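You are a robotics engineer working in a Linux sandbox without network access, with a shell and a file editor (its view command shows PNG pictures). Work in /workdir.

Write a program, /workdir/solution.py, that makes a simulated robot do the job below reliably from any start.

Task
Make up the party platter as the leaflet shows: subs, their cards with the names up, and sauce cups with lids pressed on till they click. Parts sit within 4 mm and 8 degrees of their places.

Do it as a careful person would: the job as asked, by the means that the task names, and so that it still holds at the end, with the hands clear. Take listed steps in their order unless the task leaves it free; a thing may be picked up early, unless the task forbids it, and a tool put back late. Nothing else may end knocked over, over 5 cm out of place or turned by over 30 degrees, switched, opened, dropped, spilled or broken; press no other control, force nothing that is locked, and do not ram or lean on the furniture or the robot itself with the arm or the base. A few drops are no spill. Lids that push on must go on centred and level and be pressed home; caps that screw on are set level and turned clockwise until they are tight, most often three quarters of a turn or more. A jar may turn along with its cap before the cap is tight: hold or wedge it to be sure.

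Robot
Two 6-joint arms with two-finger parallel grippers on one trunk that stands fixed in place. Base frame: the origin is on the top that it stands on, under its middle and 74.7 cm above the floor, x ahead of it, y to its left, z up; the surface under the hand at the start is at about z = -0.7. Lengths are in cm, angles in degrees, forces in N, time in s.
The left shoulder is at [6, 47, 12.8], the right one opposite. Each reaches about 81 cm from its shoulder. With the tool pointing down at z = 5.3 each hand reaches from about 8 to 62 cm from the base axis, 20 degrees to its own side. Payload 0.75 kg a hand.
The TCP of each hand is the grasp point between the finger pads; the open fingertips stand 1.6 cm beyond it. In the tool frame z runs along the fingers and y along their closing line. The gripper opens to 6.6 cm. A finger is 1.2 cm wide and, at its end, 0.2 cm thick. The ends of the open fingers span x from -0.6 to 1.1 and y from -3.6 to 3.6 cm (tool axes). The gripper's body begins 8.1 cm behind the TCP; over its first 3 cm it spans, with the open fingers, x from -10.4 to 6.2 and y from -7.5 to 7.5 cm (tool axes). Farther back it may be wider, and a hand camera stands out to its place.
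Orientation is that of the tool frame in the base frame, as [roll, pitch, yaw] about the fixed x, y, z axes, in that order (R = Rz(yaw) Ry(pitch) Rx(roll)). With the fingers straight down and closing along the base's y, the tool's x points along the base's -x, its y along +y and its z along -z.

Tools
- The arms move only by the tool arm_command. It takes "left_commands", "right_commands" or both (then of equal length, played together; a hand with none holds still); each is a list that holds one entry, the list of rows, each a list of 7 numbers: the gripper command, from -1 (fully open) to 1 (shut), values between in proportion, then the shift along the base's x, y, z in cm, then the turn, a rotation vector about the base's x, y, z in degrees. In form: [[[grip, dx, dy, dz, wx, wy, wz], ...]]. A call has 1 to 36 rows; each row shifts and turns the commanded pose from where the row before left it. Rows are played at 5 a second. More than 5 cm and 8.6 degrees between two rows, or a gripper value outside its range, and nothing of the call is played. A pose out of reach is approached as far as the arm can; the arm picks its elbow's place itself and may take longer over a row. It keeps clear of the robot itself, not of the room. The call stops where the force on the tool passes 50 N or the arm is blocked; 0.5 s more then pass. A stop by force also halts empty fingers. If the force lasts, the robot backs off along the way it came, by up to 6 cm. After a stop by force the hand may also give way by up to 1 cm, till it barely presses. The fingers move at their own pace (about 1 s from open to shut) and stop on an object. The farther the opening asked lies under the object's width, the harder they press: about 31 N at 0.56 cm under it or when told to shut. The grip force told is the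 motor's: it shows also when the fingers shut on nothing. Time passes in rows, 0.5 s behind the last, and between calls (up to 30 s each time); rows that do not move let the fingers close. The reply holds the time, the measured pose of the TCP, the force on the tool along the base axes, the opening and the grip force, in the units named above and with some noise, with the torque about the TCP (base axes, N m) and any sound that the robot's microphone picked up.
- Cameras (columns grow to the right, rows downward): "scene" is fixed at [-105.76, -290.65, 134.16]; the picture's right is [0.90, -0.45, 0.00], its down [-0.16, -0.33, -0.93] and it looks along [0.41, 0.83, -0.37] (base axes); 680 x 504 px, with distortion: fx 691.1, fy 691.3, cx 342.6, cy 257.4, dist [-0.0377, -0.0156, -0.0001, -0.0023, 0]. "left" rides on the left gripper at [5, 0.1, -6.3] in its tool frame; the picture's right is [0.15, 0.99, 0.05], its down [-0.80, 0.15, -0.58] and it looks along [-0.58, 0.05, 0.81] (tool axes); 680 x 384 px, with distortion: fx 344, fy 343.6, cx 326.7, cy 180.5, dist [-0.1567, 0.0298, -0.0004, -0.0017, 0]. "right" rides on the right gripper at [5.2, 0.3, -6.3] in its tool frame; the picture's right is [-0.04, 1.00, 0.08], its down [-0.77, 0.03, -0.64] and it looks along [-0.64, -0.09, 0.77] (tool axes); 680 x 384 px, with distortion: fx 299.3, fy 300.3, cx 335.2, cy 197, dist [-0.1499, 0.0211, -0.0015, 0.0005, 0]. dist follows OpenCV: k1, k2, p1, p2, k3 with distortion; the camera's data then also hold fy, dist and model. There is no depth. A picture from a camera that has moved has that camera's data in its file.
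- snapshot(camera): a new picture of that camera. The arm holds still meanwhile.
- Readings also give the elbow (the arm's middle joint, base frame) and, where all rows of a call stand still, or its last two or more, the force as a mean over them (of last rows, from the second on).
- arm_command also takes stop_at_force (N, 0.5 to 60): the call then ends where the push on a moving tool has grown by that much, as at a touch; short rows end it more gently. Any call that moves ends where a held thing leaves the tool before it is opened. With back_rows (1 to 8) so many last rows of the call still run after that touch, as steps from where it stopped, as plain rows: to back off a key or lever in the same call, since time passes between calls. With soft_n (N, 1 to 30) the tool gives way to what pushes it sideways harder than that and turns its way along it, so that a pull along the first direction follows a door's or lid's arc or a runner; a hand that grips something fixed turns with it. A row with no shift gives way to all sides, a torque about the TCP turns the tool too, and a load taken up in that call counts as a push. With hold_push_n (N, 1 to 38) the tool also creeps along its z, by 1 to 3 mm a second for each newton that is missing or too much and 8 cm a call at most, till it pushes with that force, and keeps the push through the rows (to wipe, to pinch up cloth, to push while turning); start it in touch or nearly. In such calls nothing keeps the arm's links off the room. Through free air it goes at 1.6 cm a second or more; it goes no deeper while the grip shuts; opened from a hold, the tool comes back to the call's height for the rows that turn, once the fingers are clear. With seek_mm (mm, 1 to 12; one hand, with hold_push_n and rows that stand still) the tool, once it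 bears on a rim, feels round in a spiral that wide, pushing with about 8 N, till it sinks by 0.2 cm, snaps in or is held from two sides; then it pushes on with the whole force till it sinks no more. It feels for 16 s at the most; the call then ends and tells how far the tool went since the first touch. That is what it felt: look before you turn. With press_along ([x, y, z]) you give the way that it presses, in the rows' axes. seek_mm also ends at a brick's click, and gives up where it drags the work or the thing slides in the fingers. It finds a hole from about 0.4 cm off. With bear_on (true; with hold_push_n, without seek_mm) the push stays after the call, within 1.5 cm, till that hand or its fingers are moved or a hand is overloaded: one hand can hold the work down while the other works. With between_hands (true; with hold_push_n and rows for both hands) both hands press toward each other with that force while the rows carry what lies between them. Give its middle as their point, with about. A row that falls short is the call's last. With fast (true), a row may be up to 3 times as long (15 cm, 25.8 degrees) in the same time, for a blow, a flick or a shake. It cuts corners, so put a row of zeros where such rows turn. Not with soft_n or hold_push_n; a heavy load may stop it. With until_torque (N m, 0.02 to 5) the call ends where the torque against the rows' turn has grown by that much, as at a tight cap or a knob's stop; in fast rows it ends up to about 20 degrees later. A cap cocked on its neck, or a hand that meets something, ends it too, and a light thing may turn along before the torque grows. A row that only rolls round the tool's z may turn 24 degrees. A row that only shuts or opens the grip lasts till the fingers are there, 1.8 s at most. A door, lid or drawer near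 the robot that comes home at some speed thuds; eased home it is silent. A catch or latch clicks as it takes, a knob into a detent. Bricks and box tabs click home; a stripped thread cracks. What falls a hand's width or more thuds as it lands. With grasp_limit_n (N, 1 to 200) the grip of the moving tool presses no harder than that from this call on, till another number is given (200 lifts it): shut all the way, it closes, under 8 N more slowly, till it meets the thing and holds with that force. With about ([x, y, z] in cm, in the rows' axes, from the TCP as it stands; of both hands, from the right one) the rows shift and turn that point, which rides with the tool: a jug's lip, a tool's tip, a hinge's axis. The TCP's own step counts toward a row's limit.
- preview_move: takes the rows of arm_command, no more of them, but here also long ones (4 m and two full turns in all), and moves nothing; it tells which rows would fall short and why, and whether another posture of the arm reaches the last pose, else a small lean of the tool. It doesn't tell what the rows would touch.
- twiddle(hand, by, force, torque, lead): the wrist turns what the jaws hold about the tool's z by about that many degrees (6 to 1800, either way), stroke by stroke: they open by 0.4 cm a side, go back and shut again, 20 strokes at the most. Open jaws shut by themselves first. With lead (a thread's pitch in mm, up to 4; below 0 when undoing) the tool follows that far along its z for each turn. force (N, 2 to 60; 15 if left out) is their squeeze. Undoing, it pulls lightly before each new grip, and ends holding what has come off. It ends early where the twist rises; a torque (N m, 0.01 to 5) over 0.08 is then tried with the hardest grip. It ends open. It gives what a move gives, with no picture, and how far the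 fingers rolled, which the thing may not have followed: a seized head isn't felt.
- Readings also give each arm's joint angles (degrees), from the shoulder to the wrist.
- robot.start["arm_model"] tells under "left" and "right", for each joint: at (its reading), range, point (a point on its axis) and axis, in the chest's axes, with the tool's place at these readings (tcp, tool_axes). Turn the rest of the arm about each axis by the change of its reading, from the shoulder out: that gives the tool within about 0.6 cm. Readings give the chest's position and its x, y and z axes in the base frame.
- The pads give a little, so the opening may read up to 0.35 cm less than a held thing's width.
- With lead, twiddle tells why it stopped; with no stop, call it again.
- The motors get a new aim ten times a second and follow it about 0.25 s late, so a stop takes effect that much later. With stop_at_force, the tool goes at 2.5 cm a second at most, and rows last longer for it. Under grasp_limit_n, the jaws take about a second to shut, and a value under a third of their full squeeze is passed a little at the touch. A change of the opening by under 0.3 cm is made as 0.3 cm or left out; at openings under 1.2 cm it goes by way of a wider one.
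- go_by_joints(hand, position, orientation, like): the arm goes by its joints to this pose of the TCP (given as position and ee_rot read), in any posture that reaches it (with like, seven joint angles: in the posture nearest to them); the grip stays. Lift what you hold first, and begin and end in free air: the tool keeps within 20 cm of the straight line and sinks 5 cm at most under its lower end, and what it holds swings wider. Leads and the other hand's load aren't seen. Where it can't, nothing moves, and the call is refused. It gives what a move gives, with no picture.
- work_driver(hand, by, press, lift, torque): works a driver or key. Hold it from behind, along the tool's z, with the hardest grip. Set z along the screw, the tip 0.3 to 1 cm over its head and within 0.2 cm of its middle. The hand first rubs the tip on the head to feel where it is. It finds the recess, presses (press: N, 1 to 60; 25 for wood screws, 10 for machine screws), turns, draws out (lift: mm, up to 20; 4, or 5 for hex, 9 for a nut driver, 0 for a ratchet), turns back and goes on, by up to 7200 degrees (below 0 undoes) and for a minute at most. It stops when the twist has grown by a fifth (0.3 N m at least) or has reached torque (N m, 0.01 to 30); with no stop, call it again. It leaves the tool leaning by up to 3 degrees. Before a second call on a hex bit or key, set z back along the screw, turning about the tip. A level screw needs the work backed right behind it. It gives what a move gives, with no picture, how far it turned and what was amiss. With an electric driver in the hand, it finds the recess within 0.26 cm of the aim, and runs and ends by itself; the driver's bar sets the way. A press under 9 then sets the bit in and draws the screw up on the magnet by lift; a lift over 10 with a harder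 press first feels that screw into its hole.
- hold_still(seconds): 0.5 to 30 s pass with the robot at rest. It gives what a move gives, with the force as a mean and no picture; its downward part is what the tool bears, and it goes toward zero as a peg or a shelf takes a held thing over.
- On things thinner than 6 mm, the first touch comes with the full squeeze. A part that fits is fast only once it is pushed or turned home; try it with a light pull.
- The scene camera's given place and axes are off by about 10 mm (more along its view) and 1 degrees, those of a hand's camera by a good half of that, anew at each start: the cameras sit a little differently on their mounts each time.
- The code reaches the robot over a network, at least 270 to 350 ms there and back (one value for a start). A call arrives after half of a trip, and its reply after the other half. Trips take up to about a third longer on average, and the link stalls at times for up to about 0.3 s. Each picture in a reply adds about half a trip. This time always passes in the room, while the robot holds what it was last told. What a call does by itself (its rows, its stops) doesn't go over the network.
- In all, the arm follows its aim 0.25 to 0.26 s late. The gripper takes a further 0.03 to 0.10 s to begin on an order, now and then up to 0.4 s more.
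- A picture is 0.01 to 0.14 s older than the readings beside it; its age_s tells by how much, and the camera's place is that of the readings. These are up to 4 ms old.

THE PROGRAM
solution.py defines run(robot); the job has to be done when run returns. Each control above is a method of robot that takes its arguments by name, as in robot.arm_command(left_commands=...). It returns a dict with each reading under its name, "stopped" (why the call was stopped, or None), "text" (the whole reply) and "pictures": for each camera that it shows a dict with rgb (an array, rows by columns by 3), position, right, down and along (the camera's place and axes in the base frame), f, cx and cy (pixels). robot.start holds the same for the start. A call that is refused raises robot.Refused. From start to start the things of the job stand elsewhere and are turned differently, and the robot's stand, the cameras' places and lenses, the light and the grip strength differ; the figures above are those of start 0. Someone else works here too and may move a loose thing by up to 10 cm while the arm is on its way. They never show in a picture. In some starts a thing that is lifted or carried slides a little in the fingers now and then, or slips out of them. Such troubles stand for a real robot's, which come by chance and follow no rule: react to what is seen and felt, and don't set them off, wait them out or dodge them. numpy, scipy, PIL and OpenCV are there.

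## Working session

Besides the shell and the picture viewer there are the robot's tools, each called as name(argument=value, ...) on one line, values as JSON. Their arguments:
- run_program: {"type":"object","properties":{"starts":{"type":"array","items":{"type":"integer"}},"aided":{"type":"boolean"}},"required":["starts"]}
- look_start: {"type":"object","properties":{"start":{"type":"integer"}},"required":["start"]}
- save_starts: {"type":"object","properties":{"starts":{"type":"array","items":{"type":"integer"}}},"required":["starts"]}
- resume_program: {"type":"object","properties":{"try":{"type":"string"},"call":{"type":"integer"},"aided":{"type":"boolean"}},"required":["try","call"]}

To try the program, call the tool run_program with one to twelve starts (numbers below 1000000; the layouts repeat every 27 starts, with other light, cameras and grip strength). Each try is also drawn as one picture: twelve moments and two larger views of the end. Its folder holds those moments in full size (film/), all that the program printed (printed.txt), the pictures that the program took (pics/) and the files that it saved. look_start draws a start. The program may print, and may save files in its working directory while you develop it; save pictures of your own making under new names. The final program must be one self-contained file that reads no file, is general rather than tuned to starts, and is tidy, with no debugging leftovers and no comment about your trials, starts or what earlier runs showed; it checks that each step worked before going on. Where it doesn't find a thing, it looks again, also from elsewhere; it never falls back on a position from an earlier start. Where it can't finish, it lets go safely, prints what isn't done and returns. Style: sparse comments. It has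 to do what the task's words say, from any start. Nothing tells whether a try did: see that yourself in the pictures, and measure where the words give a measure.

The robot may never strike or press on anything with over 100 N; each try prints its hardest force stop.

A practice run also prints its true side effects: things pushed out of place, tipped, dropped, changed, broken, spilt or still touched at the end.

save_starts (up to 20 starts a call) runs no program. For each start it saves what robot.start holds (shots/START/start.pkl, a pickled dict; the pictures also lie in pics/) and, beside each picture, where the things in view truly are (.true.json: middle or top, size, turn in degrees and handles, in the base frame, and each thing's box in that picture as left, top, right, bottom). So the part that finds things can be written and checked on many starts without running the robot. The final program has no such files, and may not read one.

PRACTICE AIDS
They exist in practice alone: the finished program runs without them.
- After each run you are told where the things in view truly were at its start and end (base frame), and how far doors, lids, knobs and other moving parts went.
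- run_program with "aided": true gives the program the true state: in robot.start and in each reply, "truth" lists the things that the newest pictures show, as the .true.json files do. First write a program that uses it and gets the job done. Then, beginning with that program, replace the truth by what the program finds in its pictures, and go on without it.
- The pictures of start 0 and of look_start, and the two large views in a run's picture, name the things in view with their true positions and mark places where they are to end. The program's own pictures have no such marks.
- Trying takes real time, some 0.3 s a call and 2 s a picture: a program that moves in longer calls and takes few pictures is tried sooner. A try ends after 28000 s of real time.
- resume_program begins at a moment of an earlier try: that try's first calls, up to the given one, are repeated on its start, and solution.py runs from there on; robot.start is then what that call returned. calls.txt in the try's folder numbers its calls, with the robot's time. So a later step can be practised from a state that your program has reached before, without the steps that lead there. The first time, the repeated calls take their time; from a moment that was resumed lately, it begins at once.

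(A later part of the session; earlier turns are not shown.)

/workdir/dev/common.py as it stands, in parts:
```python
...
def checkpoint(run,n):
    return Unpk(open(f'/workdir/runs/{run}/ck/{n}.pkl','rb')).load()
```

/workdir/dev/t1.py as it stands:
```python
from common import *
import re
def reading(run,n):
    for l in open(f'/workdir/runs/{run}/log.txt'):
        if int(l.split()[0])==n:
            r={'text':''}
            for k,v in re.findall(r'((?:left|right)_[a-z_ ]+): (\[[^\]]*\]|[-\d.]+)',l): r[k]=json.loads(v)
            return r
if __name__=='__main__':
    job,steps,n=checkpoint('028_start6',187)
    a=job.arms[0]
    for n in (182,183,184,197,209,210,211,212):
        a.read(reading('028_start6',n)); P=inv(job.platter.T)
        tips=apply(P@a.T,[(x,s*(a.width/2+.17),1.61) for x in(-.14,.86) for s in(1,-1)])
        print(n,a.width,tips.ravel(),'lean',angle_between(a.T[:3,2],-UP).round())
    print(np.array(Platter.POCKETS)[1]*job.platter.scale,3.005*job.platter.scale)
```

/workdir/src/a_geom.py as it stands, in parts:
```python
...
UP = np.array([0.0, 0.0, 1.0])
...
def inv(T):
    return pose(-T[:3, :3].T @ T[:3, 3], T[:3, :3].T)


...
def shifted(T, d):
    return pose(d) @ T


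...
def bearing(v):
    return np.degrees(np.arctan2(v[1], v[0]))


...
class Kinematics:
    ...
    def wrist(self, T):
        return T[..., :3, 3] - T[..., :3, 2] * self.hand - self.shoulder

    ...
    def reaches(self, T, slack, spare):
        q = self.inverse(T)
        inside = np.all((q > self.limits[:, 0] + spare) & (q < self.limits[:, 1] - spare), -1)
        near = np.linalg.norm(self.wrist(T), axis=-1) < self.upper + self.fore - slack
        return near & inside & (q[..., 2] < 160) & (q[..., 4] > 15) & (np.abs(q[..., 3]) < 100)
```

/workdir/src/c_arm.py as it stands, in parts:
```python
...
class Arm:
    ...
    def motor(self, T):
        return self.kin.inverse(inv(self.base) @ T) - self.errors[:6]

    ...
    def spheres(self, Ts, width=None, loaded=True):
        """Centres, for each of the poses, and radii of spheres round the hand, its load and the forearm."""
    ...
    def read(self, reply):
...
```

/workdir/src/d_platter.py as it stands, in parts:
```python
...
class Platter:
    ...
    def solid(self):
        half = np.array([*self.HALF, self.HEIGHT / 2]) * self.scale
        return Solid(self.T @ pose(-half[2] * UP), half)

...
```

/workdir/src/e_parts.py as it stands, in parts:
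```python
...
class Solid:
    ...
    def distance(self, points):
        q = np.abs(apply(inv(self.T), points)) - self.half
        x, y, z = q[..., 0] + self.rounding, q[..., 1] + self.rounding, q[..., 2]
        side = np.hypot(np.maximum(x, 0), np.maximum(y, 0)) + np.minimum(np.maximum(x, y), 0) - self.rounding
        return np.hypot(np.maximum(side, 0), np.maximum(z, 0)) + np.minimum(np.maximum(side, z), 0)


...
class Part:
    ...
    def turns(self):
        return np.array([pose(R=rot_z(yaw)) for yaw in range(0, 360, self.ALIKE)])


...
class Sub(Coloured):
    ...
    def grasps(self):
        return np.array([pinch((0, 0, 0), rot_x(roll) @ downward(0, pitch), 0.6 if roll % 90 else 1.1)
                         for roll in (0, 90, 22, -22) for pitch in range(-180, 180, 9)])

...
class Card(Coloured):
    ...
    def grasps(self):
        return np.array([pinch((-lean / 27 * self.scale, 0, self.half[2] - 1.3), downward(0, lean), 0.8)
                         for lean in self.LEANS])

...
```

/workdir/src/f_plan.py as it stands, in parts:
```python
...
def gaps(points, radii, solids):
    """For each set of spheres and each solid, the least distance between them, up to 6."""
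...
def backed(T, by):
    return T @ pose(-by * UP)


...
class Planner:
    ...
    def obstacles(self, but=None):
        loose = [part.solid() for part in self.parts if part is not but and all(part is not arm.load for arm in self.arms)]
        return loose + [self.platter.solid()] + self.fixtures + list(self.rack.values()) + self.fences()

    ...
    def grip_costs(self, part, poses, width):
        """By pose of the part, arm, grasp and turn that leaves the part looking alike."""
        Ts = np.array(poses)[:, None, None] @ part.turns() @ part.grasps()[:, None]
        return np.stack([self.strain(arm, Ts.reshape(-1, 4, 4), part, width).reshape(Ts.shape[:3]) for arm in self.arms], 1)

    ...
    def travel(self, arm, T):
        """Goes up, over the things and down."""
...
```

View /tmp/m.png

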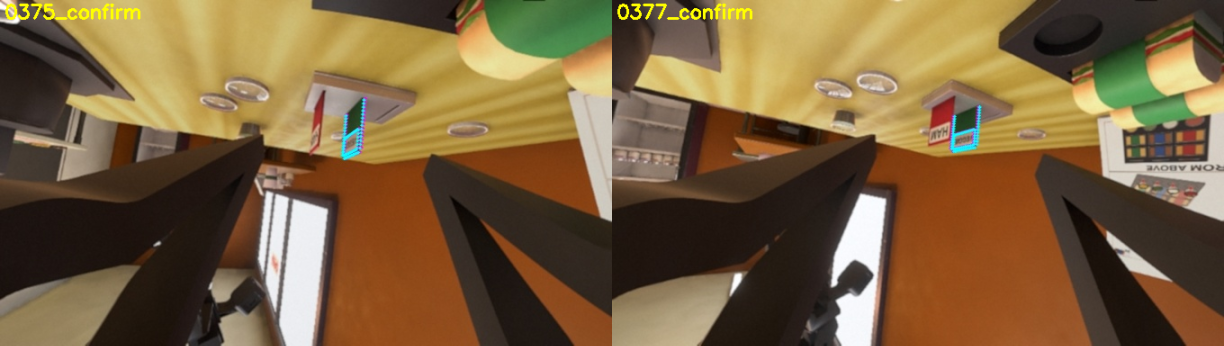

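```bash
cd /workdir/dev && cat > t6.py <<'E'
from t1 import *
job,steps,n=checkpoint('030_start1',281); a=job.arms[0]
p=[p for p in job.parts if str(p)=='ham card'][0]
a.read(reading('030_start1',292)); a.load=p; a.hold=inv(a.T)@p.T; a.asked=0
a.read(reading('030_start1',294)); T=a.T
a.read(reading('030_start1',293)); job.arms[1].read(reading('030_start1',293))
def follow(path,**k):
    path=np.array(path); P,R=a.spheres(path); S=job.obstacles(); g=gaps(P[:,R==0],R[R==0],S)
    for T,x in list(zip(path,g))[:9]: print((T@a.hold)[:3,3],bearing(T[:3,0]).round(),x.min().round(1),S[x.argmin()].T[:3,3])
a.follow=follow; job.travel(a,T)
job,steps,n=checkpoint('030_start6',371)
p=[p for p in job.parts if str(p)=='veggie card'][0]; g=job.platter.T@steps[3][2].T
print(g[:3,3],job.leaflet.T[:3,3],job.leaflet.scale); print(job.grip_costs(p,[p.T],p.opening)[0].min(2).round(1)); print(job.grip_costs(p,[g],p.opening-.6)[0].min(2).round(1))
a=job.arms[1]; Ts=(g@p.turns()[:,None]@p.grasps()).reshape(-1,4,4)
P,R=a.spheres(Ts,1.6); d=job.leaflet.solid().distance(P)-R; print(d.min(1).round(1),d.argmin(1)); print(a.reaches(Ts,.9,10)*1)
E
python3 t6.py
```

```text
[49.51 -8.81  8.26] -83.0 3.0 [49.52 -8.81  0.38]
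[49.51 -8.81 10.05] -83.0 4.6 [44.69 -9.36  3.99]
[49.51 -8.81 11.85] -83.0 4.7 [44.69 -9.36  3.99]
[49.51 -8.81 11.85] -83.0 4.7 [44.69 -9.36  3.99]
[46.41 -7.95 11.85] -91.0 1.3 [44.69 -9.36  3.99]
[43.38 -6.87 11.85] -99.0 1.5 [44.69 -9.36  3.99]
[40.47 -5.57 11.85] -106.0 -0.1 [39.92 -9.86  4.01]
[37.71 -4.05 11.85] -114.0 2.9 [39.92 -9.86  4.01]
[35.14 -2.34 11.85] -121.0 3.0 [35.22  5.8   2.56]
[ 53.75 -10.91   3.56] [57.68  0.17 -0.  ] 0.93
[[inf inf inf inf inf inf inf inf inf inf inf]
 [2.  1.4 0.8 0.5 0.2 0.2 0.4 1.  2.  3.3 4.8]]
[[inf inf inf inf inf inf inf inf inf inf inf]
 [inf inf inf inf inf inf inf inf inf inf inf]]
[0.8 1.6 2.5 3.2 3.9 4.5 5.  5.3 5.6 5.6 5.4 5.3 5.5 5.6 5.4 5.1 4.6 4.1 3.5 2.8 2.  1.1] [28 28 28 28 28 28 28 28 28 33 33 24 24 29 29 29 29 29 29 29 29 29]
[1 1 1 0 0 0 0 0 0 0 0 0 0 0 0 0 0 0 0 0 1 1]
```

```bash
cd /workdir/dev && cat >> t6.py <<'E'
print(a.reaches(shifted(Ts,3*UP),.9,10)*1, a.reaches(backed(Ts,5),.9,10)*1); print(np.linalg.norm(a.kin.wrist(Ts),axis=1).round(1),a.kin.upper+a.kin.fore)
S=job.obstacles(p); G=gaps(P,R,S)
for k in (0,1,2,20,21): print(G[k].min(),S[G[k].argmin()].T[:3,3],a.motor(Ts[k]))
E
python3 t6.py | tail -7; grep "make_leg.*card" ../runs/030_start6/out.txt | head -3
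```

```text
[1 0 0 0 0 0 0 0 0 0 0 0 0 0 0 0 0 0 0 0 0 1] [0 0 0 0 0 0 0 0 0 0 0 0 0 0 0 0 0 0 0 0 0 0]
[58.7 59.  59.4 59.9 60.6 61.4 62.2 63.1 64.1 65.  66.  66.2 65.2 64.3 63.3 62.4 61.5 60.7 60.  59.5 59.  58.7] 60.589037688206915
0.7873333402156406 [67.37  1.38 10.35] [20.83 58.15 38.03 43.41 90.63 87.14]
1.6389074738602092 [67.37  1.38 10.35] [23.52 57.23 35.67 34.42 90.8  91.79]
1.8395609176550156 [ 49.43 -12.78   2.28] [26.51 57.59 31.6  25.31 92.56 96.6 ]
1.831369701986616 [ 49.43 -12.78   2.28] [ 24.07  57.18  34.97  34.4   91.07 -87.32]
1.1422496107040716 [67.37  1.38 10.35] [ 21.31  57.86  37.63  43.42  90.77 -92.03]
309 make_leg == turkey card right cost 7.8 last False at [ 51.07 -33.48   3.45] lean 45 t 638.6
371 make_leg == veggie card left cost inf last True at [ 46.91 -34.72   3.39] lean 45 t 776.0
375 make_leg == veggie card left cost inf last True at [ 47.1  -35.19   3.35] lean 45 t 791.4
```

```bash
cd /workdir && wc -l src/*.py && cat build.sh && cat src/a_geom.py src/c_arm.py
```

```text
   155 src/a_geom.py
   259 src/b_vision.py
   281 src/c_arm.py
   174 src/d_platter.py
   469 src/e_parts.py
   173 src/f_plan.py
   216 src/g_survey.py
   229 src/h_hands.py
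   180 src/i_job.py
   127 src/x_harness.py
  2263 total
#!/bin/bash
# build.sh [RUN CALL]
cd /workdir; (cat src/[a-w]_*.py src/x_harness.py; if [ -n "$1" ]; then echo "RESUME = '/workdir/runs/$1/ck/$2.pkl'"; else echo "RESUME = None"; fi) > solution.py; python3 -m py_compile solution.py; rm -rf __pycache__
import copy
import itertools
from contextlib import suppress

import cv2
import numpy as np
from scipy import ndimage
from scipy.optimize import linear_sum_assignment
from scipy.spatial.transform import Rotation

HANDS = ("left", "right")
UP = np.array([0.0, 0.0, 1.0])


# ---------------------------------------------------------------- geometry

def unit(v):
    v = np.asarray(v, float)
    return v / np.maximum(np.linalg.norm(v, axis=-1, keepdims=True), 1e-12)


def wrap(angle, period=360.0):
    return (angle + period / 2) % period - period / 2


def turn(vector):
    return cv2.Rodrigues(np.radians(np.asarray(vector, float)))[0]


def turn_of(R):
    return Rotation.from_matrix(R[:3, :3]).as_rotvec(degrees=True)


def rot_x(a):
    c, s = np.cos(np.radians(a)), np.sin(np.radians(a))
    return np.array([[1, 0, 0], [0, c, -s], [0, s, c]])


def rot_y(a):
    c, s = np.cos(np.radians(a)), np.sin(np.radians(a))
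    return np.array([[c, 0, s], [0, 1, 0], [-s, 0, c]])


def rot_z(a):
    c, s = np.cos(np.radians(a)), np.sin(np.radians(a))
    return np.array([[c, -s, 0], [s, c, 0], [0, 0, 1]])


def pose(p=(0, 0, 0), R=None):
    T = np.eye(4)
    T[:3, 3] = p
    if R is not None:
        T[:3, :3] = R[:3, :3]
    return T


def inv(T):
    return pose(-T[:3, :3].T @ T[:3, 3], T[:3, :3].T)


def apply(T, points):
    return np.asarray(points, float) @ T[:3, :3].T + T[:3, 3]


def placed(Ts, points):
    """The points as each of the poses carries them."""
    return np.asarray(points, float) @ np.swapaxes(Ts[:, :3, :3], 1, 2) + Ts[:, None, :3, 3]


def nudge(v):
    return pose(v[:3], turn(v[3:6]))


def shifted(T, d):
    return pose(d) @ T


def difference(A, B):
    """Shift and turn, in base axes, that lead from pose B to pose A."""
    return np.r_[A[:3, 3] - B[:3, 3], turn_of(A[:3, :3] @ B[:3, :3].T)]


def moved(T, d):
    return pose(T[:3, 3] + d[:3], turn(d[3:]) @ T[:3, :3])


def bearing(v):
    return np.degrees(np.arctan2(v[1], v[0]))


def heading(a):
    return np.array([np.cos(np.radians(a)), np.sin(np.radians(a)), 0.0])


def angle_between(a, b):
    return np.degrees(np.arccos(np.clip(unit(a) @ unit(b), -1, 1)))


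def turn_between(a, b):
    return unit(np.cross(a, b)) * angle_between(a, b)


def downward(yaw, pitch=0.0, roll=0.0):
    """Tool axes: fingers down, camera facing yaw, fingers swung ahead by pitch and to the left by roll."""
    return rot_z(yaw) @ rot_x(roll) @ rot_y(180 - pitch)


class Kinematics:
    """Waist, shoulder, elbow and a spherical wrist; both arms count their angles alike."""

    def __init__(self, model, chest):
        points = np.array(model["point"]) + chest
        self.shoulder = points[1]
        upper = points[3] - points[1]
        self.upper = np.linalg.norm(upper)
        self.fore = np.linalg.norm(points[5] - points[3])
        self.hand = np.linalg.norm(np.array(model["tcp"]) + chest - points[5])
        out = heading(bearing(points[5] - points[1]))
        self.crank = np.degrees(np.arctan2(upper @ out, upper[2])) - model["at"][1]
        self.limits = np.array(model["range"])[[0, 1, 3, 4, 5, 6]]

    def chain(self, q):
        """Tool pose, and a point and an axis for each joint."""
        R0 = rot_z(q[0])
        elbow = self.shoulder + (R0 @ rot_y(q[1] + self.crank))[:, 2] * self.upper
        R2 = R0 @ rot_y(q[1] + q[2])
        wrist = elbow + R2[:, 2] * self.fore
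        R3 = R2 @ rot_z(q[3])
        R5 = R3 @ rot_y(q[4]) @ rot_z(q[5])
        points = np.array([self.shoulder, self.shoulder, elbow, wrist, wrist, wrist])
        axes = np.array([UP, R0[:, 1], R0[:, 1], R2[:, 2], R3[:, 1], R5[:, 2]])
        return pose(wrist + R5[:, 2] * self.hand, R5), points, axes

    def forward(self, q):
        return self.chain(q)[0]

    def wrist(self, T):
        return T[..., :3, 3] - T[..., :3, 2] * self.hand - self.shoulder

    def inverse(self, T):
        w = self.wrist(T)
        d = np.linalg.norm(w, axis=-1)
        bend = np.arccos(np.clip((d * d - self.upper ** 2 - self.fore ** 2) / (2 * self.upper * self.fore), -1, 1))
        lean = np.arccos(w[..., 2] / d) - np.arctan2(self.fore * np.sin(bend), self.upper + self.fore * np.cos(bend))
        swing = np.arctan2(w[..., 1], w[..., 0])
        M = Rotation.from_euler("zy", -np.stack([swing, lean + bend], -1)).as_matrix() @ T[..., :3, :3]
        q = [swing, lean, bend, np.arctan2(M[..., 1, 2], M[..., 0, 2]), np.arccos(np.clip(M[..., 2, 2], -1, 1)),
             np.arctan2(M[..., 2, 1], -M[..., 2, 0])]
        return np.degrees(np.stack(q, -1)) + [0, -self.crank, self.crank, 0, 0, 0]

    def reaches(self, T, slack, spare):
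        q = self.inverse(T)
        inside = np.all((q > self.limits[:, 0] + spare) & (q < self.limits[:, 1] - spare), -1)
        near = np.linalg.norm(self.wrist(T), axis=-1) < self.upper + self.fore - slack
        return near & inside & (q[..., 2] < 160) & (q[..., 4] > 15) & (np.abs(q[..., 3]) < 100)


# ---------------------------------------------------------------- arms

OPEN = 6.6
TIP = np.array([0.35, 0.0, 1.6])
# Cross-sections of a finger: z, least and greatest x, and inner and outer face beyond half the opening.
FINGER = [(1.61, -0.14, 0.86, 0.0, 0.17), (0.6, -0.5, 1.06, 0.1, 0.63), (-0.9, -1.03, 1.35, 0.24, 1.3),
          (-2.5, -1.6, 1.66, 0.4, 2.02), (-3.1, -1.8, 1.8, 0.45, 3.1), (-4.0, -2.13, 2.0, 0.55, 3.75),
          (-5.5, -2.7, 2.2, 0.7, 3.9), (-8.1, -2.9, 2.2, 0.9, 4.2)]


def finger_bodies(width):
    for side in (1, -1):
        rings = [[(x, side * (y + width / 2), z) for x in (x0, x1) for y in (y0, y1)] for z, x0, x1, y0, y1 in FINGER]
        for a, b in zip(rings, rings[1:]):
            yield np.array(a + b)


def finger_edges(width):
    parts = []
    for side in (1, -1):
        for a, b, bright, count in (((0.855, 0.165, 1.6), (1.565, 1.79, -2.0), (1, 1, 1), 20),
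                                    ((0.7, 0.0, 1.61), (0.0, 0.0, 1.61), (0, -1, 1), 5),
                                    ((-0.14, -0.005, 1.6), (-2.13, 0.545, -4.0), (0, -1, 0), 20)):
            ends = (np.array([a, b]) + [0, width / 2, 0]) * [1, side, 1]
            parts.append(Edges.line(*ends, np.array(bright) * [1, side, 1], count))
    return Edges.join(parts)


def hand_spheres(width):
    """Rows of centre and radius that cover the fingers, the body and its cameras."""
    finger = [(0.36, 0.45, 0.08, 1.5, 0.1), (0.28, 0.52, 0.41, 0.5, 0.31), (0.15, 0.65, 0.82, -1.0, 0.58),
              (0.0, 0.8, 1.22, -2.5, 0.9), (0.0, 1.45, 1.75, -4.7, 1.4), (0.0, 0.8, 1.75, -6.5, 1.4)]
    return np.array([(x + i * dx, j * (y + width / 2), z, r) for x, dx, y, z, r in finger for i in (1, -1) for j in (1, -1)]
                    + [(x, y, -8.7, 1.7) for x in (-1, 1) for y in (-6.4, -3.2, 0, 3.2, 6.4)]
                    + [(5.1, 0, -8, 2.3), (-9.2, 0, -11.7, 3.2), (-7.3, 0, -12.3, 3.0), (-0.7, 0, -11.5, 3.7),
                       (0, 0, -16, 4.7), (0, 0, -20, 5.0)])


class Mishap(Exception):
    pass


class Blocked(Mishap):
    pass


class Arm:
    """Moves one arm in true coordinates, making up for its joint errors and its friction."""

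    # Spread of the joint offsets, the base's shift and tilt, and the camera's shift and turn.
    SPREAD = np.array([1.5, 0.8, 0.8, 3, 2, 3] + [0.6, 0.4, 0.3, 0.4, 0.4] + [0.6] * 3 + [0.5] * 3)
    JOINTS = [0, 1, 3, 4, 5, 6]
    # Each joint rests off its command by its drag, its drag and its sag under load, and a local bias.
    PLAY = np.array([[0.3, 0.1, 0.15, 0.22, 0.11, 0.36], [0, 0.17, 0.25, 0, 0, 0], [0, 0.36, 0.4, 0.3, 0.5, 0], [0] * 6])
    PLAY_SPREAD = np.array([[0.06] * 6, [0, 0.04, 0.06, 0, 0, 0], [0, 0.06, 0.1, 0.3, 0.3, 0], [0.08] * 6])
    STIFFNESS = np.radians([6000, 27000, 25000, 8000, 8000, 1500])

    def __init__(self, robot, name):
        self.robot, self.name = robot, name
        start = robot.start
        model, chest = start["arm_model"][name], np.array(start["chest position"])
        self.kin = Kinematics(model, chest)
        self.side = np.sign(self.kin.shoulder[1])
        tool = pose(np.array(model["tcp"]) + chest, Rotation.from_matrix(np.array(model["tool_axes"]).T).as_matrix())
        self.signs = np.sign(np.sum(self.kin.chain(self.kin.inverse(tool))[2] * np.array(model["axis"])[self.JOINTS], 1))
        picture = start["pictures"].get(name) or robot.snapshot(camera=name)["pictures"][name]
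        self.given_mount = inv(tool) @ View(picture).T
        self.set_errors(np.zeros(len(self.SPREAD)))
        self.load, self.hold, self.open_view, self.clicked = None, None, None, False
        self.read(start)
        self.asked = self.width
        self.play = self.PLAY.copy()
        self.doubt = np.diag(np.r_[np.zeros(6), self.PLAY_SPREAD.ravel()] ** 2)
        self.lose_aim(0.3)

    def set_errors(self, errors):
        self.errors = errors
        about = pose(self.kin.shoulder)
        self.base = about @ nudge([*errors[6:11], 0]) @ inv(about)
        self.mount = self.given_mount @ nudge(errors[11:])

    def true(self, q):
        return self.base @ self.kin.forward(q + self.errors[:6])

    def motor(self, T):
        return self.kin.inverse(inv(self.base) @ T) - self.errors[:6]

    def reaches(self, T, slack=0.6, spare=7.0):
        return self.kin.reaches(inv(self.base) @ T, slack, spare)

    def drawn_in(self, T, slack=0.9):
        """The pose, moved level towards the shoulder as far as needed to be in reach."""
        w = self.kin.wrist(inv(self.base) @ T)
        most = np.sqrt(max((self.kin.upper + self.kin.fore - slack) ** 2 - w[2] ** 2, 100))
        return shifted(T, -heading(bearing(w)) * max(np.hypot(*w[:2]) - most, 0))

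    @property
    def T(self):
        return self.true(self.q)

    @property
    def holding(self):
        return self.load is not None and self.width > 1.4 * self.load.half[1] - 0.12

    def spheres(self, Ts, width=None, loaded=True):
        """Centres, for each of the poses, and radii of spheres round the hand, its load and the forearm."""
        spheres = hand_spheres(width or max(self.width, self.asked))
        if self.load and loaded:
            corners = apply(self.hold @ inv(self.load.T), self.load.solid().corners()[::2])
            spheres = np.r_[spheres, np.c_[corners, np.zeros(len(corners))]]
        out = self.kin.wrist(Ts)[:, None]
        forearm = self.kin.shoulder + out * (1 - np.outer([0.12, 0.24, 0.36], [1, 1, 0]))
        return np.hstack([placed(Ts, spheres[:, :3]), forearm]), np.r_[spheres[:, 3], 4, 4, 4]

    def off_base(self, Ts, width=None):
        """For each pose, the room between the hand and the zone that the robot keeps free round the shoulder."""
        room, spheres = np.full(len(Ts), 6.0), hand_spheres(width or max(self.width, self.asked))
        near = np.linalg.norm((Ts[:, :3, 3] - self.kin.shoulder)[:, :2], axis=1) < 28
        if near.any():
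            as_read = np.array([self.kin.forward(q) for q in self.motor(Ts[near])])
            zone = Solid(pose(self.kin.shoulder * [1, 1, 0]), (11.6, 11.6, 16.2), 11.6)
            room[near] = gaps(placed(as_read, spheres[:, :3]), spheres[:, 3], [zone])[:, 0]
        return room

    def solids(self, fingers=True):
        points = self.kin.chain(self.q)[1]
        fore = pose((points[2] + points[3]) / 2, rot_z(self.q[0]) @ rot_y(self.q[1] + self.q[2]))
        boxes = [((0, 0, -9), (2.7, 7.7, 1.6), 1), ((5.1, 0, -8.3), (2.4, 2.3, 2.4), 1),
                 ((-8, 0, -12), (4, 2.6, 2.8), 2), ((0, 0, -17), (4.5, 4.5, 7.5), 4)]
        for side in (1, -1) * fingers:
            boxes += [((0.2, side * (self.width / 2 + y), z), (x, y, height), 0)
                      for x, y, z, height in ((0.9, 0.4, 0.7, 0.9), (1.5, 0.9, -1.4, 1.2), (2.5, 1.8, -5.0, 2.4))]
        return [Solid(self.T @ pose(at), half, rounding) for at, half, rounding in boxes] + [
            Solid(fore, (4.5, 4.5, self.kin.fore / 2 + 3), 4)]

    def hulls(self):
        return [solid.corners() for solid in self.solids(False)] + [apply(self.T, body) for body in finger_bodies(self.width)]

    def read(self, reply):
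        self.reply = reply
        q = self.signs * np.array(reply[self.name + "_joint angles"])[self.JOINTS]
        T, points, axes = self.kin.chain(q)
        J = np.radians(np.cross(axes, T[:3, 3] - points)).T
        miss = np.array(reply[self.name + "_position"]) - T[:3, 3]
        self.q = q + J.T @ np.linalg.solve(J @ J.T + 0.15 * np.eye(3), miss)
        self.width = reply[self.name + "_gripper_width"]
        self.force = np.array(reply.get(self.name + "_mean force", reply[self.name + "_ft_force"]))
        heard = reply["text"].partition("heard:")[2].partition("\n")[0]
        self.clicked |= "snap" in heard or "click" in heard
        if self.load:
            self.load.T = self.T @ self.hold

    def send(self, steps, **options):
        grip = float(np.clip(1 - 2 * self.asked / OPEN, -1, 1))
        rows = [[grip, *map(float, step)] for step in steps]
        try:
            self.read(self.robot.arm_command(**{self.name + "_commands": [rows]}, **options))
        except self.robot.Refused as refusal:
            raise Blocked(str(refusal)) from refusal
        if self.reply["stopped"] or "out of reach" in self.reply["text"]:
            self.lose_aim()
            raise Blocked(self.reply["stopped"] or "out of reach")

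    def lag_terms(self, q, way):
        T, points, axes = self.kin.chain(q)
        levers = [-np.cross(axes, c - points)[:, 2] / 30 for c in (points[2], points[3], T[:3, 3])]
        weight = levers[0] * (np.arange(6) < 2) + levers[1] + 0.7 * levers[2]
        return np.array([-way, -way * np.abs(weight), weight, np.ones(6)])

    def aim_for(self, q, way, push=0.0):
        """What to command for the joints to come to q, with the fingertips pushing straight down."""
        T, points, axes = self.kin.chain(q)
        strain = -push * np.cross(axes, apply(T, TIP) - points)[:, 2] / self.STIFFNESS
        return self.kin.forward(q + strain - np.sum(self.lag_terms(q, way) * self.play, 0))

    def lose_aim(self, by=1.0):
        self.aim = self.aim_for(self.q, np.zeros(6))
        self.doubt[:6], self.doubt[:, :6] = 0, 0
        self.doubt[:6, :6] = by ** 2 * np.eye(6)

    def follow(self, path, rest=1, free=True, push=0.0):
        """Plays poses one a row. Each joint is led by its lag, which free moves keep measuring."""
        start, aim, steps = self.q, self.aim, []
        q, way, run, pace = start, np.zeros(6), np.zeros(6), 0
        for T in path:
            change = self.motor(T) - q
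            go = np.abs(change) > 0.03
            run = np.where(go & (np.sign(change) != way), 0, run) + go * np.abs(change)
            way = np.where(go, np.sign(change), way)
            q, pace = q + go * change, 0.5 * pace + np.abs(change).max()
            last, aim = aim, self.aim_for(q, way, push)
            step = difference(aim, last)
            pieces = int(max(np.linalg.norm(step[:3]) / 4.95, np.linalg.norm(step[3:]) / 8.5)) + 1
            steps += [step / pieces] * pieces
        steps += [np.zeros(6)] * rest
        for k in range(0, len(steps), 36):
            self.send(steps[k:k + 36])
        self.aim = aim
        fade = np.r_[np.ones(24), [np.exp(-np.abs(q - start).max() / 30)] * 6]
        self.doubt = self.doubt * np.outer(fade, fade) + np.diag((1 - fade ** 2) * self.PLAY_SPREAD[3, 0] ** 2)
        if free:
            direct, went = np.abs(q - start - way * run) < 0.1, self.q - start
            real = np.where(direct, np.sign(went) * (np.abs(went) > 0.08), way)
            q = q + np.sum((self.lag_terms(q, real) - self.lag_terms(q, way)) * self.play, 0)
            self.learn_play(q, real, np.where((real != 0) & (direct | (run > 0.5)), 0.06 + 0.015 * pace, 0.4))

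    def learn_play(self, q, way, noise):
        T, points, axes = self.kin.chain(q)
        J = np.c_[np.radians(np.cross(axes, T[:3, 3] - points)), axes @ T[:3, :3]].T
        H = np.hstack([np.linalg.inv(J), *map(np.diag, self.lag_terms(q, way))])
        gain = self.doubt @ H.T @ np.linalg.inv(H @ self.doubt @ H.T + np.diag(noise ** 2))
        change = gain @ (self.q - q)
        self.aim = shifted(self.aim @ pose(R=turn(change[3:6])), change[:3])
        self.play += change[6:].reshape(4, 6)
        self.doubt -= gain @ H @ self.doubt

    def line(self, A, B, step=3.0):
        d = difference(B, A)
        count = int(max(np.linalg.norm(d[:3]) / step, np.linalg.norm(d[3:]) / 7)) + 1
        return [moved(A, d * k / count) for k in range(1, count + 1)]

    def arc(self, A, B, inward=0.0, step=4.2):
        """A way on which the wrist swings round the shoulder while the tool turns about the vertical."""
        qa, qb = self.motor(A), self.motor(B)
        about = (qb[0] - qa[0]) - (qb[5] - qa[5])
        M = B[:3, :3] @ A[:3, :3].T
        yaw = about + wrap(bearing([M[0, 0] + M[1, 1], M[1, 0] - M[0, 1]]) - about)
        lean = turn_of(rot_z(-yaw) @ M)
        a, b = (np.array([bearing(w), np.hypot(*w[:2]), w[2]]) for w in map(self.kin.wrist, (A, B)))

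        def at(t):
            swing, out, up = a + t * (b - a) - [0, 4 * t * (1 - t) * inward, 0]
            R = rot_z(t * yaw) @ turn(t * lean) @ A[:3, :3]
            return pose(self.kin.shoulder + heading(swing) * out + up * UP + R[:, 2] * self.kin.hand, R)

        probe = [at(t) for t in np.linspace(0, 1, 9)]
        d = np.array([difference(n, p) for p, n in zip(probe, probe[1:])])
        count = int(8 * max(np.linalg.norm(d[:, :3], axis=1).max() / step, np.linalg.norm(d[:, 3:], axis=1).max() / 7.8)) + 1
        return [at(k / count) for k in range(1, count + 1)]

    def glide(self, T, step=3.0, **options):
        self.follow(self.line(self.T, T, step), **options)

    def settle(self, T, within=0.06, tries=3, free=True):
        for _ in range(tries):
            d = difference(T, self.T)
            if np.linalg.norm(d[:3] * [1, 1, 0.5]) < within and np.linalg.norm(d[3:]) < 8 * within:
                break
            self.follow([T], rest=2, free=free)

    def jaws(self, width, force=None):
        self.asked = width
        self.send([np.zeros(6)] * (4 if force else 1), **({"grasp_limit_n": force} if force else {}))

    def look(self):
        view = View(self.robot.snapshot(camera=self.name)["pictures"][self.name])
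        view.hand, view.width = self.name, self.width
        view.q = self.kin.inverse(view.T @ inv(self.given_mount))
        if self.asked == OPEN:
            self.open_view = view
        return self.locate(view)

    def locate(self, view):
        view.tool = self.true(view.q)
        view.T = view.tool @ self.mount
        view.free = np.full_like(view.free, 255)
        for body in finger_bodies(view.width):
            view.hide(apply(inv(self.mount), body), 5)
        return view

    def spot(self, swing, out, z, yaw=0.0, pitch=-12.0):
        """A pose given round the shoulder; swing and yaw count towards the other arm."""
        return pose(self.kin.shoulder * [1, 1, 0] + heading(-self.side * swing) * out + z * UP,
                    downward(-self.side * (swing + yaw), pitch))

    def aimed_at(self, point, distance, R, ahead=1.6):
        """The pose with axes R that has the point in view beyond the fingertips, or between them."""
        eye = self.mount[:3, 3]
        return pose(point - R @ (eye + distance * unit(np.array([ahead, 0, 1.6]) - eye)), R)
```

```bash
cd /workdir && cat src/f_plan.py
```

```text
# ---------------------------------------------------------------- planning

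class Failure(Exception):
    pass


def gaps(points, radii, solids):
    """For each set of spheres and each solid, the least distance between them, up to 6."""
    found = np.full((len(points), len(solids)), 6.0)
    low, high = points - radii[:, None] - 6, points + radii[:, None] + 6
    lowest, highest = low.min(1), high.max(1)
    for k, solid in enumerate(solids):
        extent = np.abs(solid.T[:3, :3]) @ solid.half
        near = np.all((lowest < solid.T[:3, 3] + extent) & (highest > solid.T[:3, 3] - extent), 1)
        if near.any():
            found[near, k] = np.minimum((solid.distance(points[near]) - radii).min(1), 6)
    return found


def backed(T, by):
    return T @ pose(-by * UP)


class Leg:
    """One pick and put. Without a stop, the part is handed to the other arm."""

    COST = 4.0

    def __init__(self, cost, part, arm, grasp, stop, last):
        self.cost, self.part, self.arm, self.grasp, self.stop, self.last = cost, part, arm, grasp, stop, last


class Planner:
    """Knows what stands where, and finds grasps, ways and places to look from."""

    PARK = (-4, 22, 22, 0, -20)

    def __init__(self, robot):
        self.arms = [Arm(robot, name) for name in HANDS]
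        self.platter = Platter(pose((0, 0, 1.2)), 0.96)
        self.parts, self.fixtures, self.rack, self.board = [], [], {}, None
        self.failed_at = []

    def other(self, arm):
        return self.arms[arm is self.arms[0]]

    def robot_solids(self):
        return [Solid(pose(), (5.5, 5.5, 5), 5.5), Solid(pose(), (3.5, 3.5, 70), 3.5)] + [
            Solid(pose(arm.kin.shoulder * [1, 1, 0]), half, rounding)
            for arm in self.arms for half, rounding in (((10.5, 11, 0.1), 0), ((8, 8, 15), 8))]

    def fences(self):
        """The room's walls may stand anywhere beyond the things."""
        far = np.array([part.at for part in self.parts] + [(64, 53, 0), (64, -56, 0)])
        return [Solid(pose(way * ((far @ way).max() + 60)), (50, 50, 90) + 99 * np.abs(np.cross(way, UP)))
                for way in map(heading, (0, 90, -90))]

    def obstacles(self, but=None):
        loose = [part.solid() for part in self.parts if part is not but and all(part is not arm.load for arm in self.arms)]
        return loose + [self.platter.solid()] + self.fixtures + list(self.rack.values()) + self.fences()

    def strain(self, arm, Ts, part=None, width=None, margin=0.0, spare=1.0):
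        """How awkward each pose of the hand is; infinite where it can't be had."""
        cost = np.full(len(Ts), np.inf)
        ok = Ts[:, 2, 2] < -0.55
        for probe in (Ts, shifted(Ts, 3 * UP), backed(Ts, 5)):
            if ok.any():
                ok[ok] = arm.reaches(probe[ok], 0.9 * spare, 10 * spare)
        if ok.any():
            Ts = Ts[ok]
            points, radii = arm.spheres(Ts, width, loaded=part is None)
            room = np.c_[gaps(points, radii, self.obstacles(part)),
                         (points[..., 2] - radii)[:, radii > 1].min(1) - self.platter.table] - margin
            room = np.c_[room, arm.off_base(Ts, width) - margin / 2]
            lean = np.degrees(np.arccos(np.clip(-Ts[:, 2, 2], -1, 1)))
            cost[ok] = (lean / 32) ** 2 + 5 * np.minimum(Ts[:, 2, 0], 0) ** 2 + (arm.motor(Ts)[:, 5] / 220) ** 2 \
                + np.exp((np.linalg.norm(arm.kin.wrist(Ts), axis=1) - 60) / 1.5) \
                + np.where(room < -0.6, np.inf, 2 * np.exp(-np.maximum(room, -1) / 0.35)).sum(1) \
                + sum(1.5 * np.exp(-np.sum(((Ts - T) / [0.3, 0.3, 0.3, 10]) ** 2, (1, 2))) for T in self.failed_at)
        return cost

    def grip_costs(self, part, poses, width):
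        """By pose of the part, arm, grasp and turn that leaves the part looking alike."""
        Ts = np.array(poses)[:, None, None] @ part.turns() @ part.grasps()[:, None]
        return np.stack([self.strain(arm, Ts.reshape(-1, 4, 4), part, width).reshape(Ts.shape[:3]) for arm in self.arms], 1)

    def free_spots(self, part):
        spots = level_grid((9, 50), (-42, 42.1), self.platter.table, 1.5).reshape(-1, 3)
        room = np.min([solid.distance(spots * [1, 1, 0] + solid.T[2, 3] * UP * (solid.T[2, 3] < 6))
                       for solid in self.obstacles(part) + [self.board]], 0) - np.hypot(*part.half[:2])
        chosen = []
        for k in np.argsort(np.abs(spots[:, 1]) / 3 - np.minimum(room, 3)):
            if room[k] > 0.5 and len(chosen) < 12 and all(
                    np.linalg.norm(spots[k] - spot) > 4 + abs(spot[1]) / 6 for spot in chosen):
                chosen.append(spots[k])
        return chosen

    def stops(self, part):
        """Poses in which the part can be set down on its way."""
        if isinstance(part, Card):
            return []
        chosen = self.free_spots(part)
        if isinstance(part, Round):
            return [pose(spot + part.half[2] * UP) for spot in chosen]
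        lying = [pose(part.half[2] * UP, rot_z(yaw)) for yaw in range(0, 180, 22)]
        on_end = [pose(part.half[0] * UP, rot_z(yaw) @ rot_y(90)) for yaw in range(0, 360, 30)]
        over_wells = [self.platter.T @ pose(np.multiply(well, part.scale)) @ lying[0] for well in Platter.WELLS]
        return [shifted(T, spot) for spot in chosen for T in lying + on_end * int(part.T[2, 2] < 0.8)] + [
            T for T in over_wells if all(other.solid().distance(T[:3, 3]) > 4.3 * part.scale for other in self.parts)]

    def route(self, part, goal):
        """The first leg of the best way to bring the part to the goal."""
        here = self.grip_costs(part, [part.T], part.opening)[0]
        first, stops = here.min(2) + part.LIFTING, [goal]
        there = self.grip_costs(part, stops, part.opening - 0.6).min(3) + part.SEATING
        if (first + there).min() > Leg.COST + 1 and (more := self.stops(part)):
            stops += more
            there = np.r_[there, self.grip_costs(part, more, part.opening).min(3)]
        to_go = np.r_[0, np.full(len(stops) - 1, np.inf)]
        for _ in range(3):
            onward = (there + to_go[:, None, None]).min(0)
            to_go[1:] = Leg.COST + (there + onward).min((1, 2))[1:]
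        totals = first + there + to_go[:, None, None]
        if isinstance(part, Card):
            totals = np.r_[totals, [first + Card.GIVING + Leg.COST + (there[0] + Card.TAKING).min(1)[::-1, None]]]
            stops.append(None)
        stop, arm, grasp = np.unravel_index(totals.argmin(), totals.shape)
        return Leg(totals.min(), part, self.arms[arm], part.turns()[here[arm, grasp].argmin()] @ part.grasps()[grasp],
                   stops[stop], stop == 0)

    def raised(self, arm, T, level):
        points, radii = arm.spheres(T[None])
        return arm.drawn_in(shifted(T, max(level - (points[0, :, 2] - radii).min(), 0) * UP), 0.7)

    def travel(self, arm, T):
        """Goes up, over the things and down."""
        d = difference(T, arm.T)
        if np.hypot(*d[:2]) < 2.5 and np.linalg.norm(d[3:]) < 14:
            return arm.glide(T, 1.0)
        solids = self.obstacles() + self.other(arm).solids()
        tops = [part.solid().corners()[:, 2].max() for part in self.parts
                if part.seat is None and part is not arm.load and not isinstance(part, Card)]
        level, ways = max(tops + [self.platter.table + 3.5]) + 2.0, []
        for higher, inward in ((0, 0), (2.5, 0), (5.5, 0), (2.5, 7), (5.5, 7), (9, 0), (5.5, 14), (9, 14), (5.5, -8), (9, 22)):
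            A, B = (self.raised(arm, end, level + higher) for end in (arm.T, T))
            over = np.array([A] + arm.arc(A, B, inward))
            room = np.minimum(gaps(*arm.spheres(over), solids).min(1), arm.off_base(over) + 1)
            ways.append((np.sum(np.maximum(2 - room, 0) ** 2) + 5 * np.sum(~arm.reaches(over, 0.3, 3.0)) + 0.1 * len(ways), over))
            if ways[-1][0] < 0.1 * len(ways):
                break
        over = min(ways, key=lambda way: way[0])[1]
        ends = [[arm.drawn_in(P, 0.5) for P in arm.line(end, pose([*end[:2, 3], top[2, 3]], end), 2.0)]
                for end, top in ((arm.T, over[0]), (T, over[-1]))]
        path = [P for P in ends[0] + list(over) + ends[1][::-1] if np.linalg.norm(difference(P, T)) > 0.5]
        arm.follow(path + [moved(path[-1], share * difference(T, path[-1])) for share in (0.5, 0.8, 0.94, 1)])

    def vantage(self, arm, point, distance, dislike=None, margin=2.0):
        """A pose from which the hand's camera shows the point. dislike gives further costs of poses."""
        ahead = bearing(point - arm.kin.shoulder)
        options = np.array(list(itertools.product((1, 1.35, 1.8, 2.3), (1.6, -0.6), range(-160, 161, 20), range(-45, 55, 14))))
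        Ts = np.array([arm.aimed_at(point, distance * farther, downward(ahead + yaw, pitch), x) for farther, x, yaw, pitch in options])
        cost = self.strain(arm, Ts, margin=margin) / 3 + 3 * options[:, 0] + 0.8 * (options[:, 1] < 0)
        cost += np.exp(5 - 1.3 * gaps(*arm.spheres(Ts), self.other(arm).solids()).min(1))
        Ts, cost = Ts[cost < 40], cost[cost < 40]
        if not len(Ts):
            return arm.spot(*self.PARK)
        return Ts[np.argmin(cost + np.abs(arm.motor(Ts) - arm.q).max(1) / 300 + (dislike(Ts) if dislike else 0))]

    def park(self, arm):
        if np.linalg.norm(difference(arm.T, arm.spot(*self.PARK))) > 8:
            self.travel(arm, arm.spot(*self.PARK))
```

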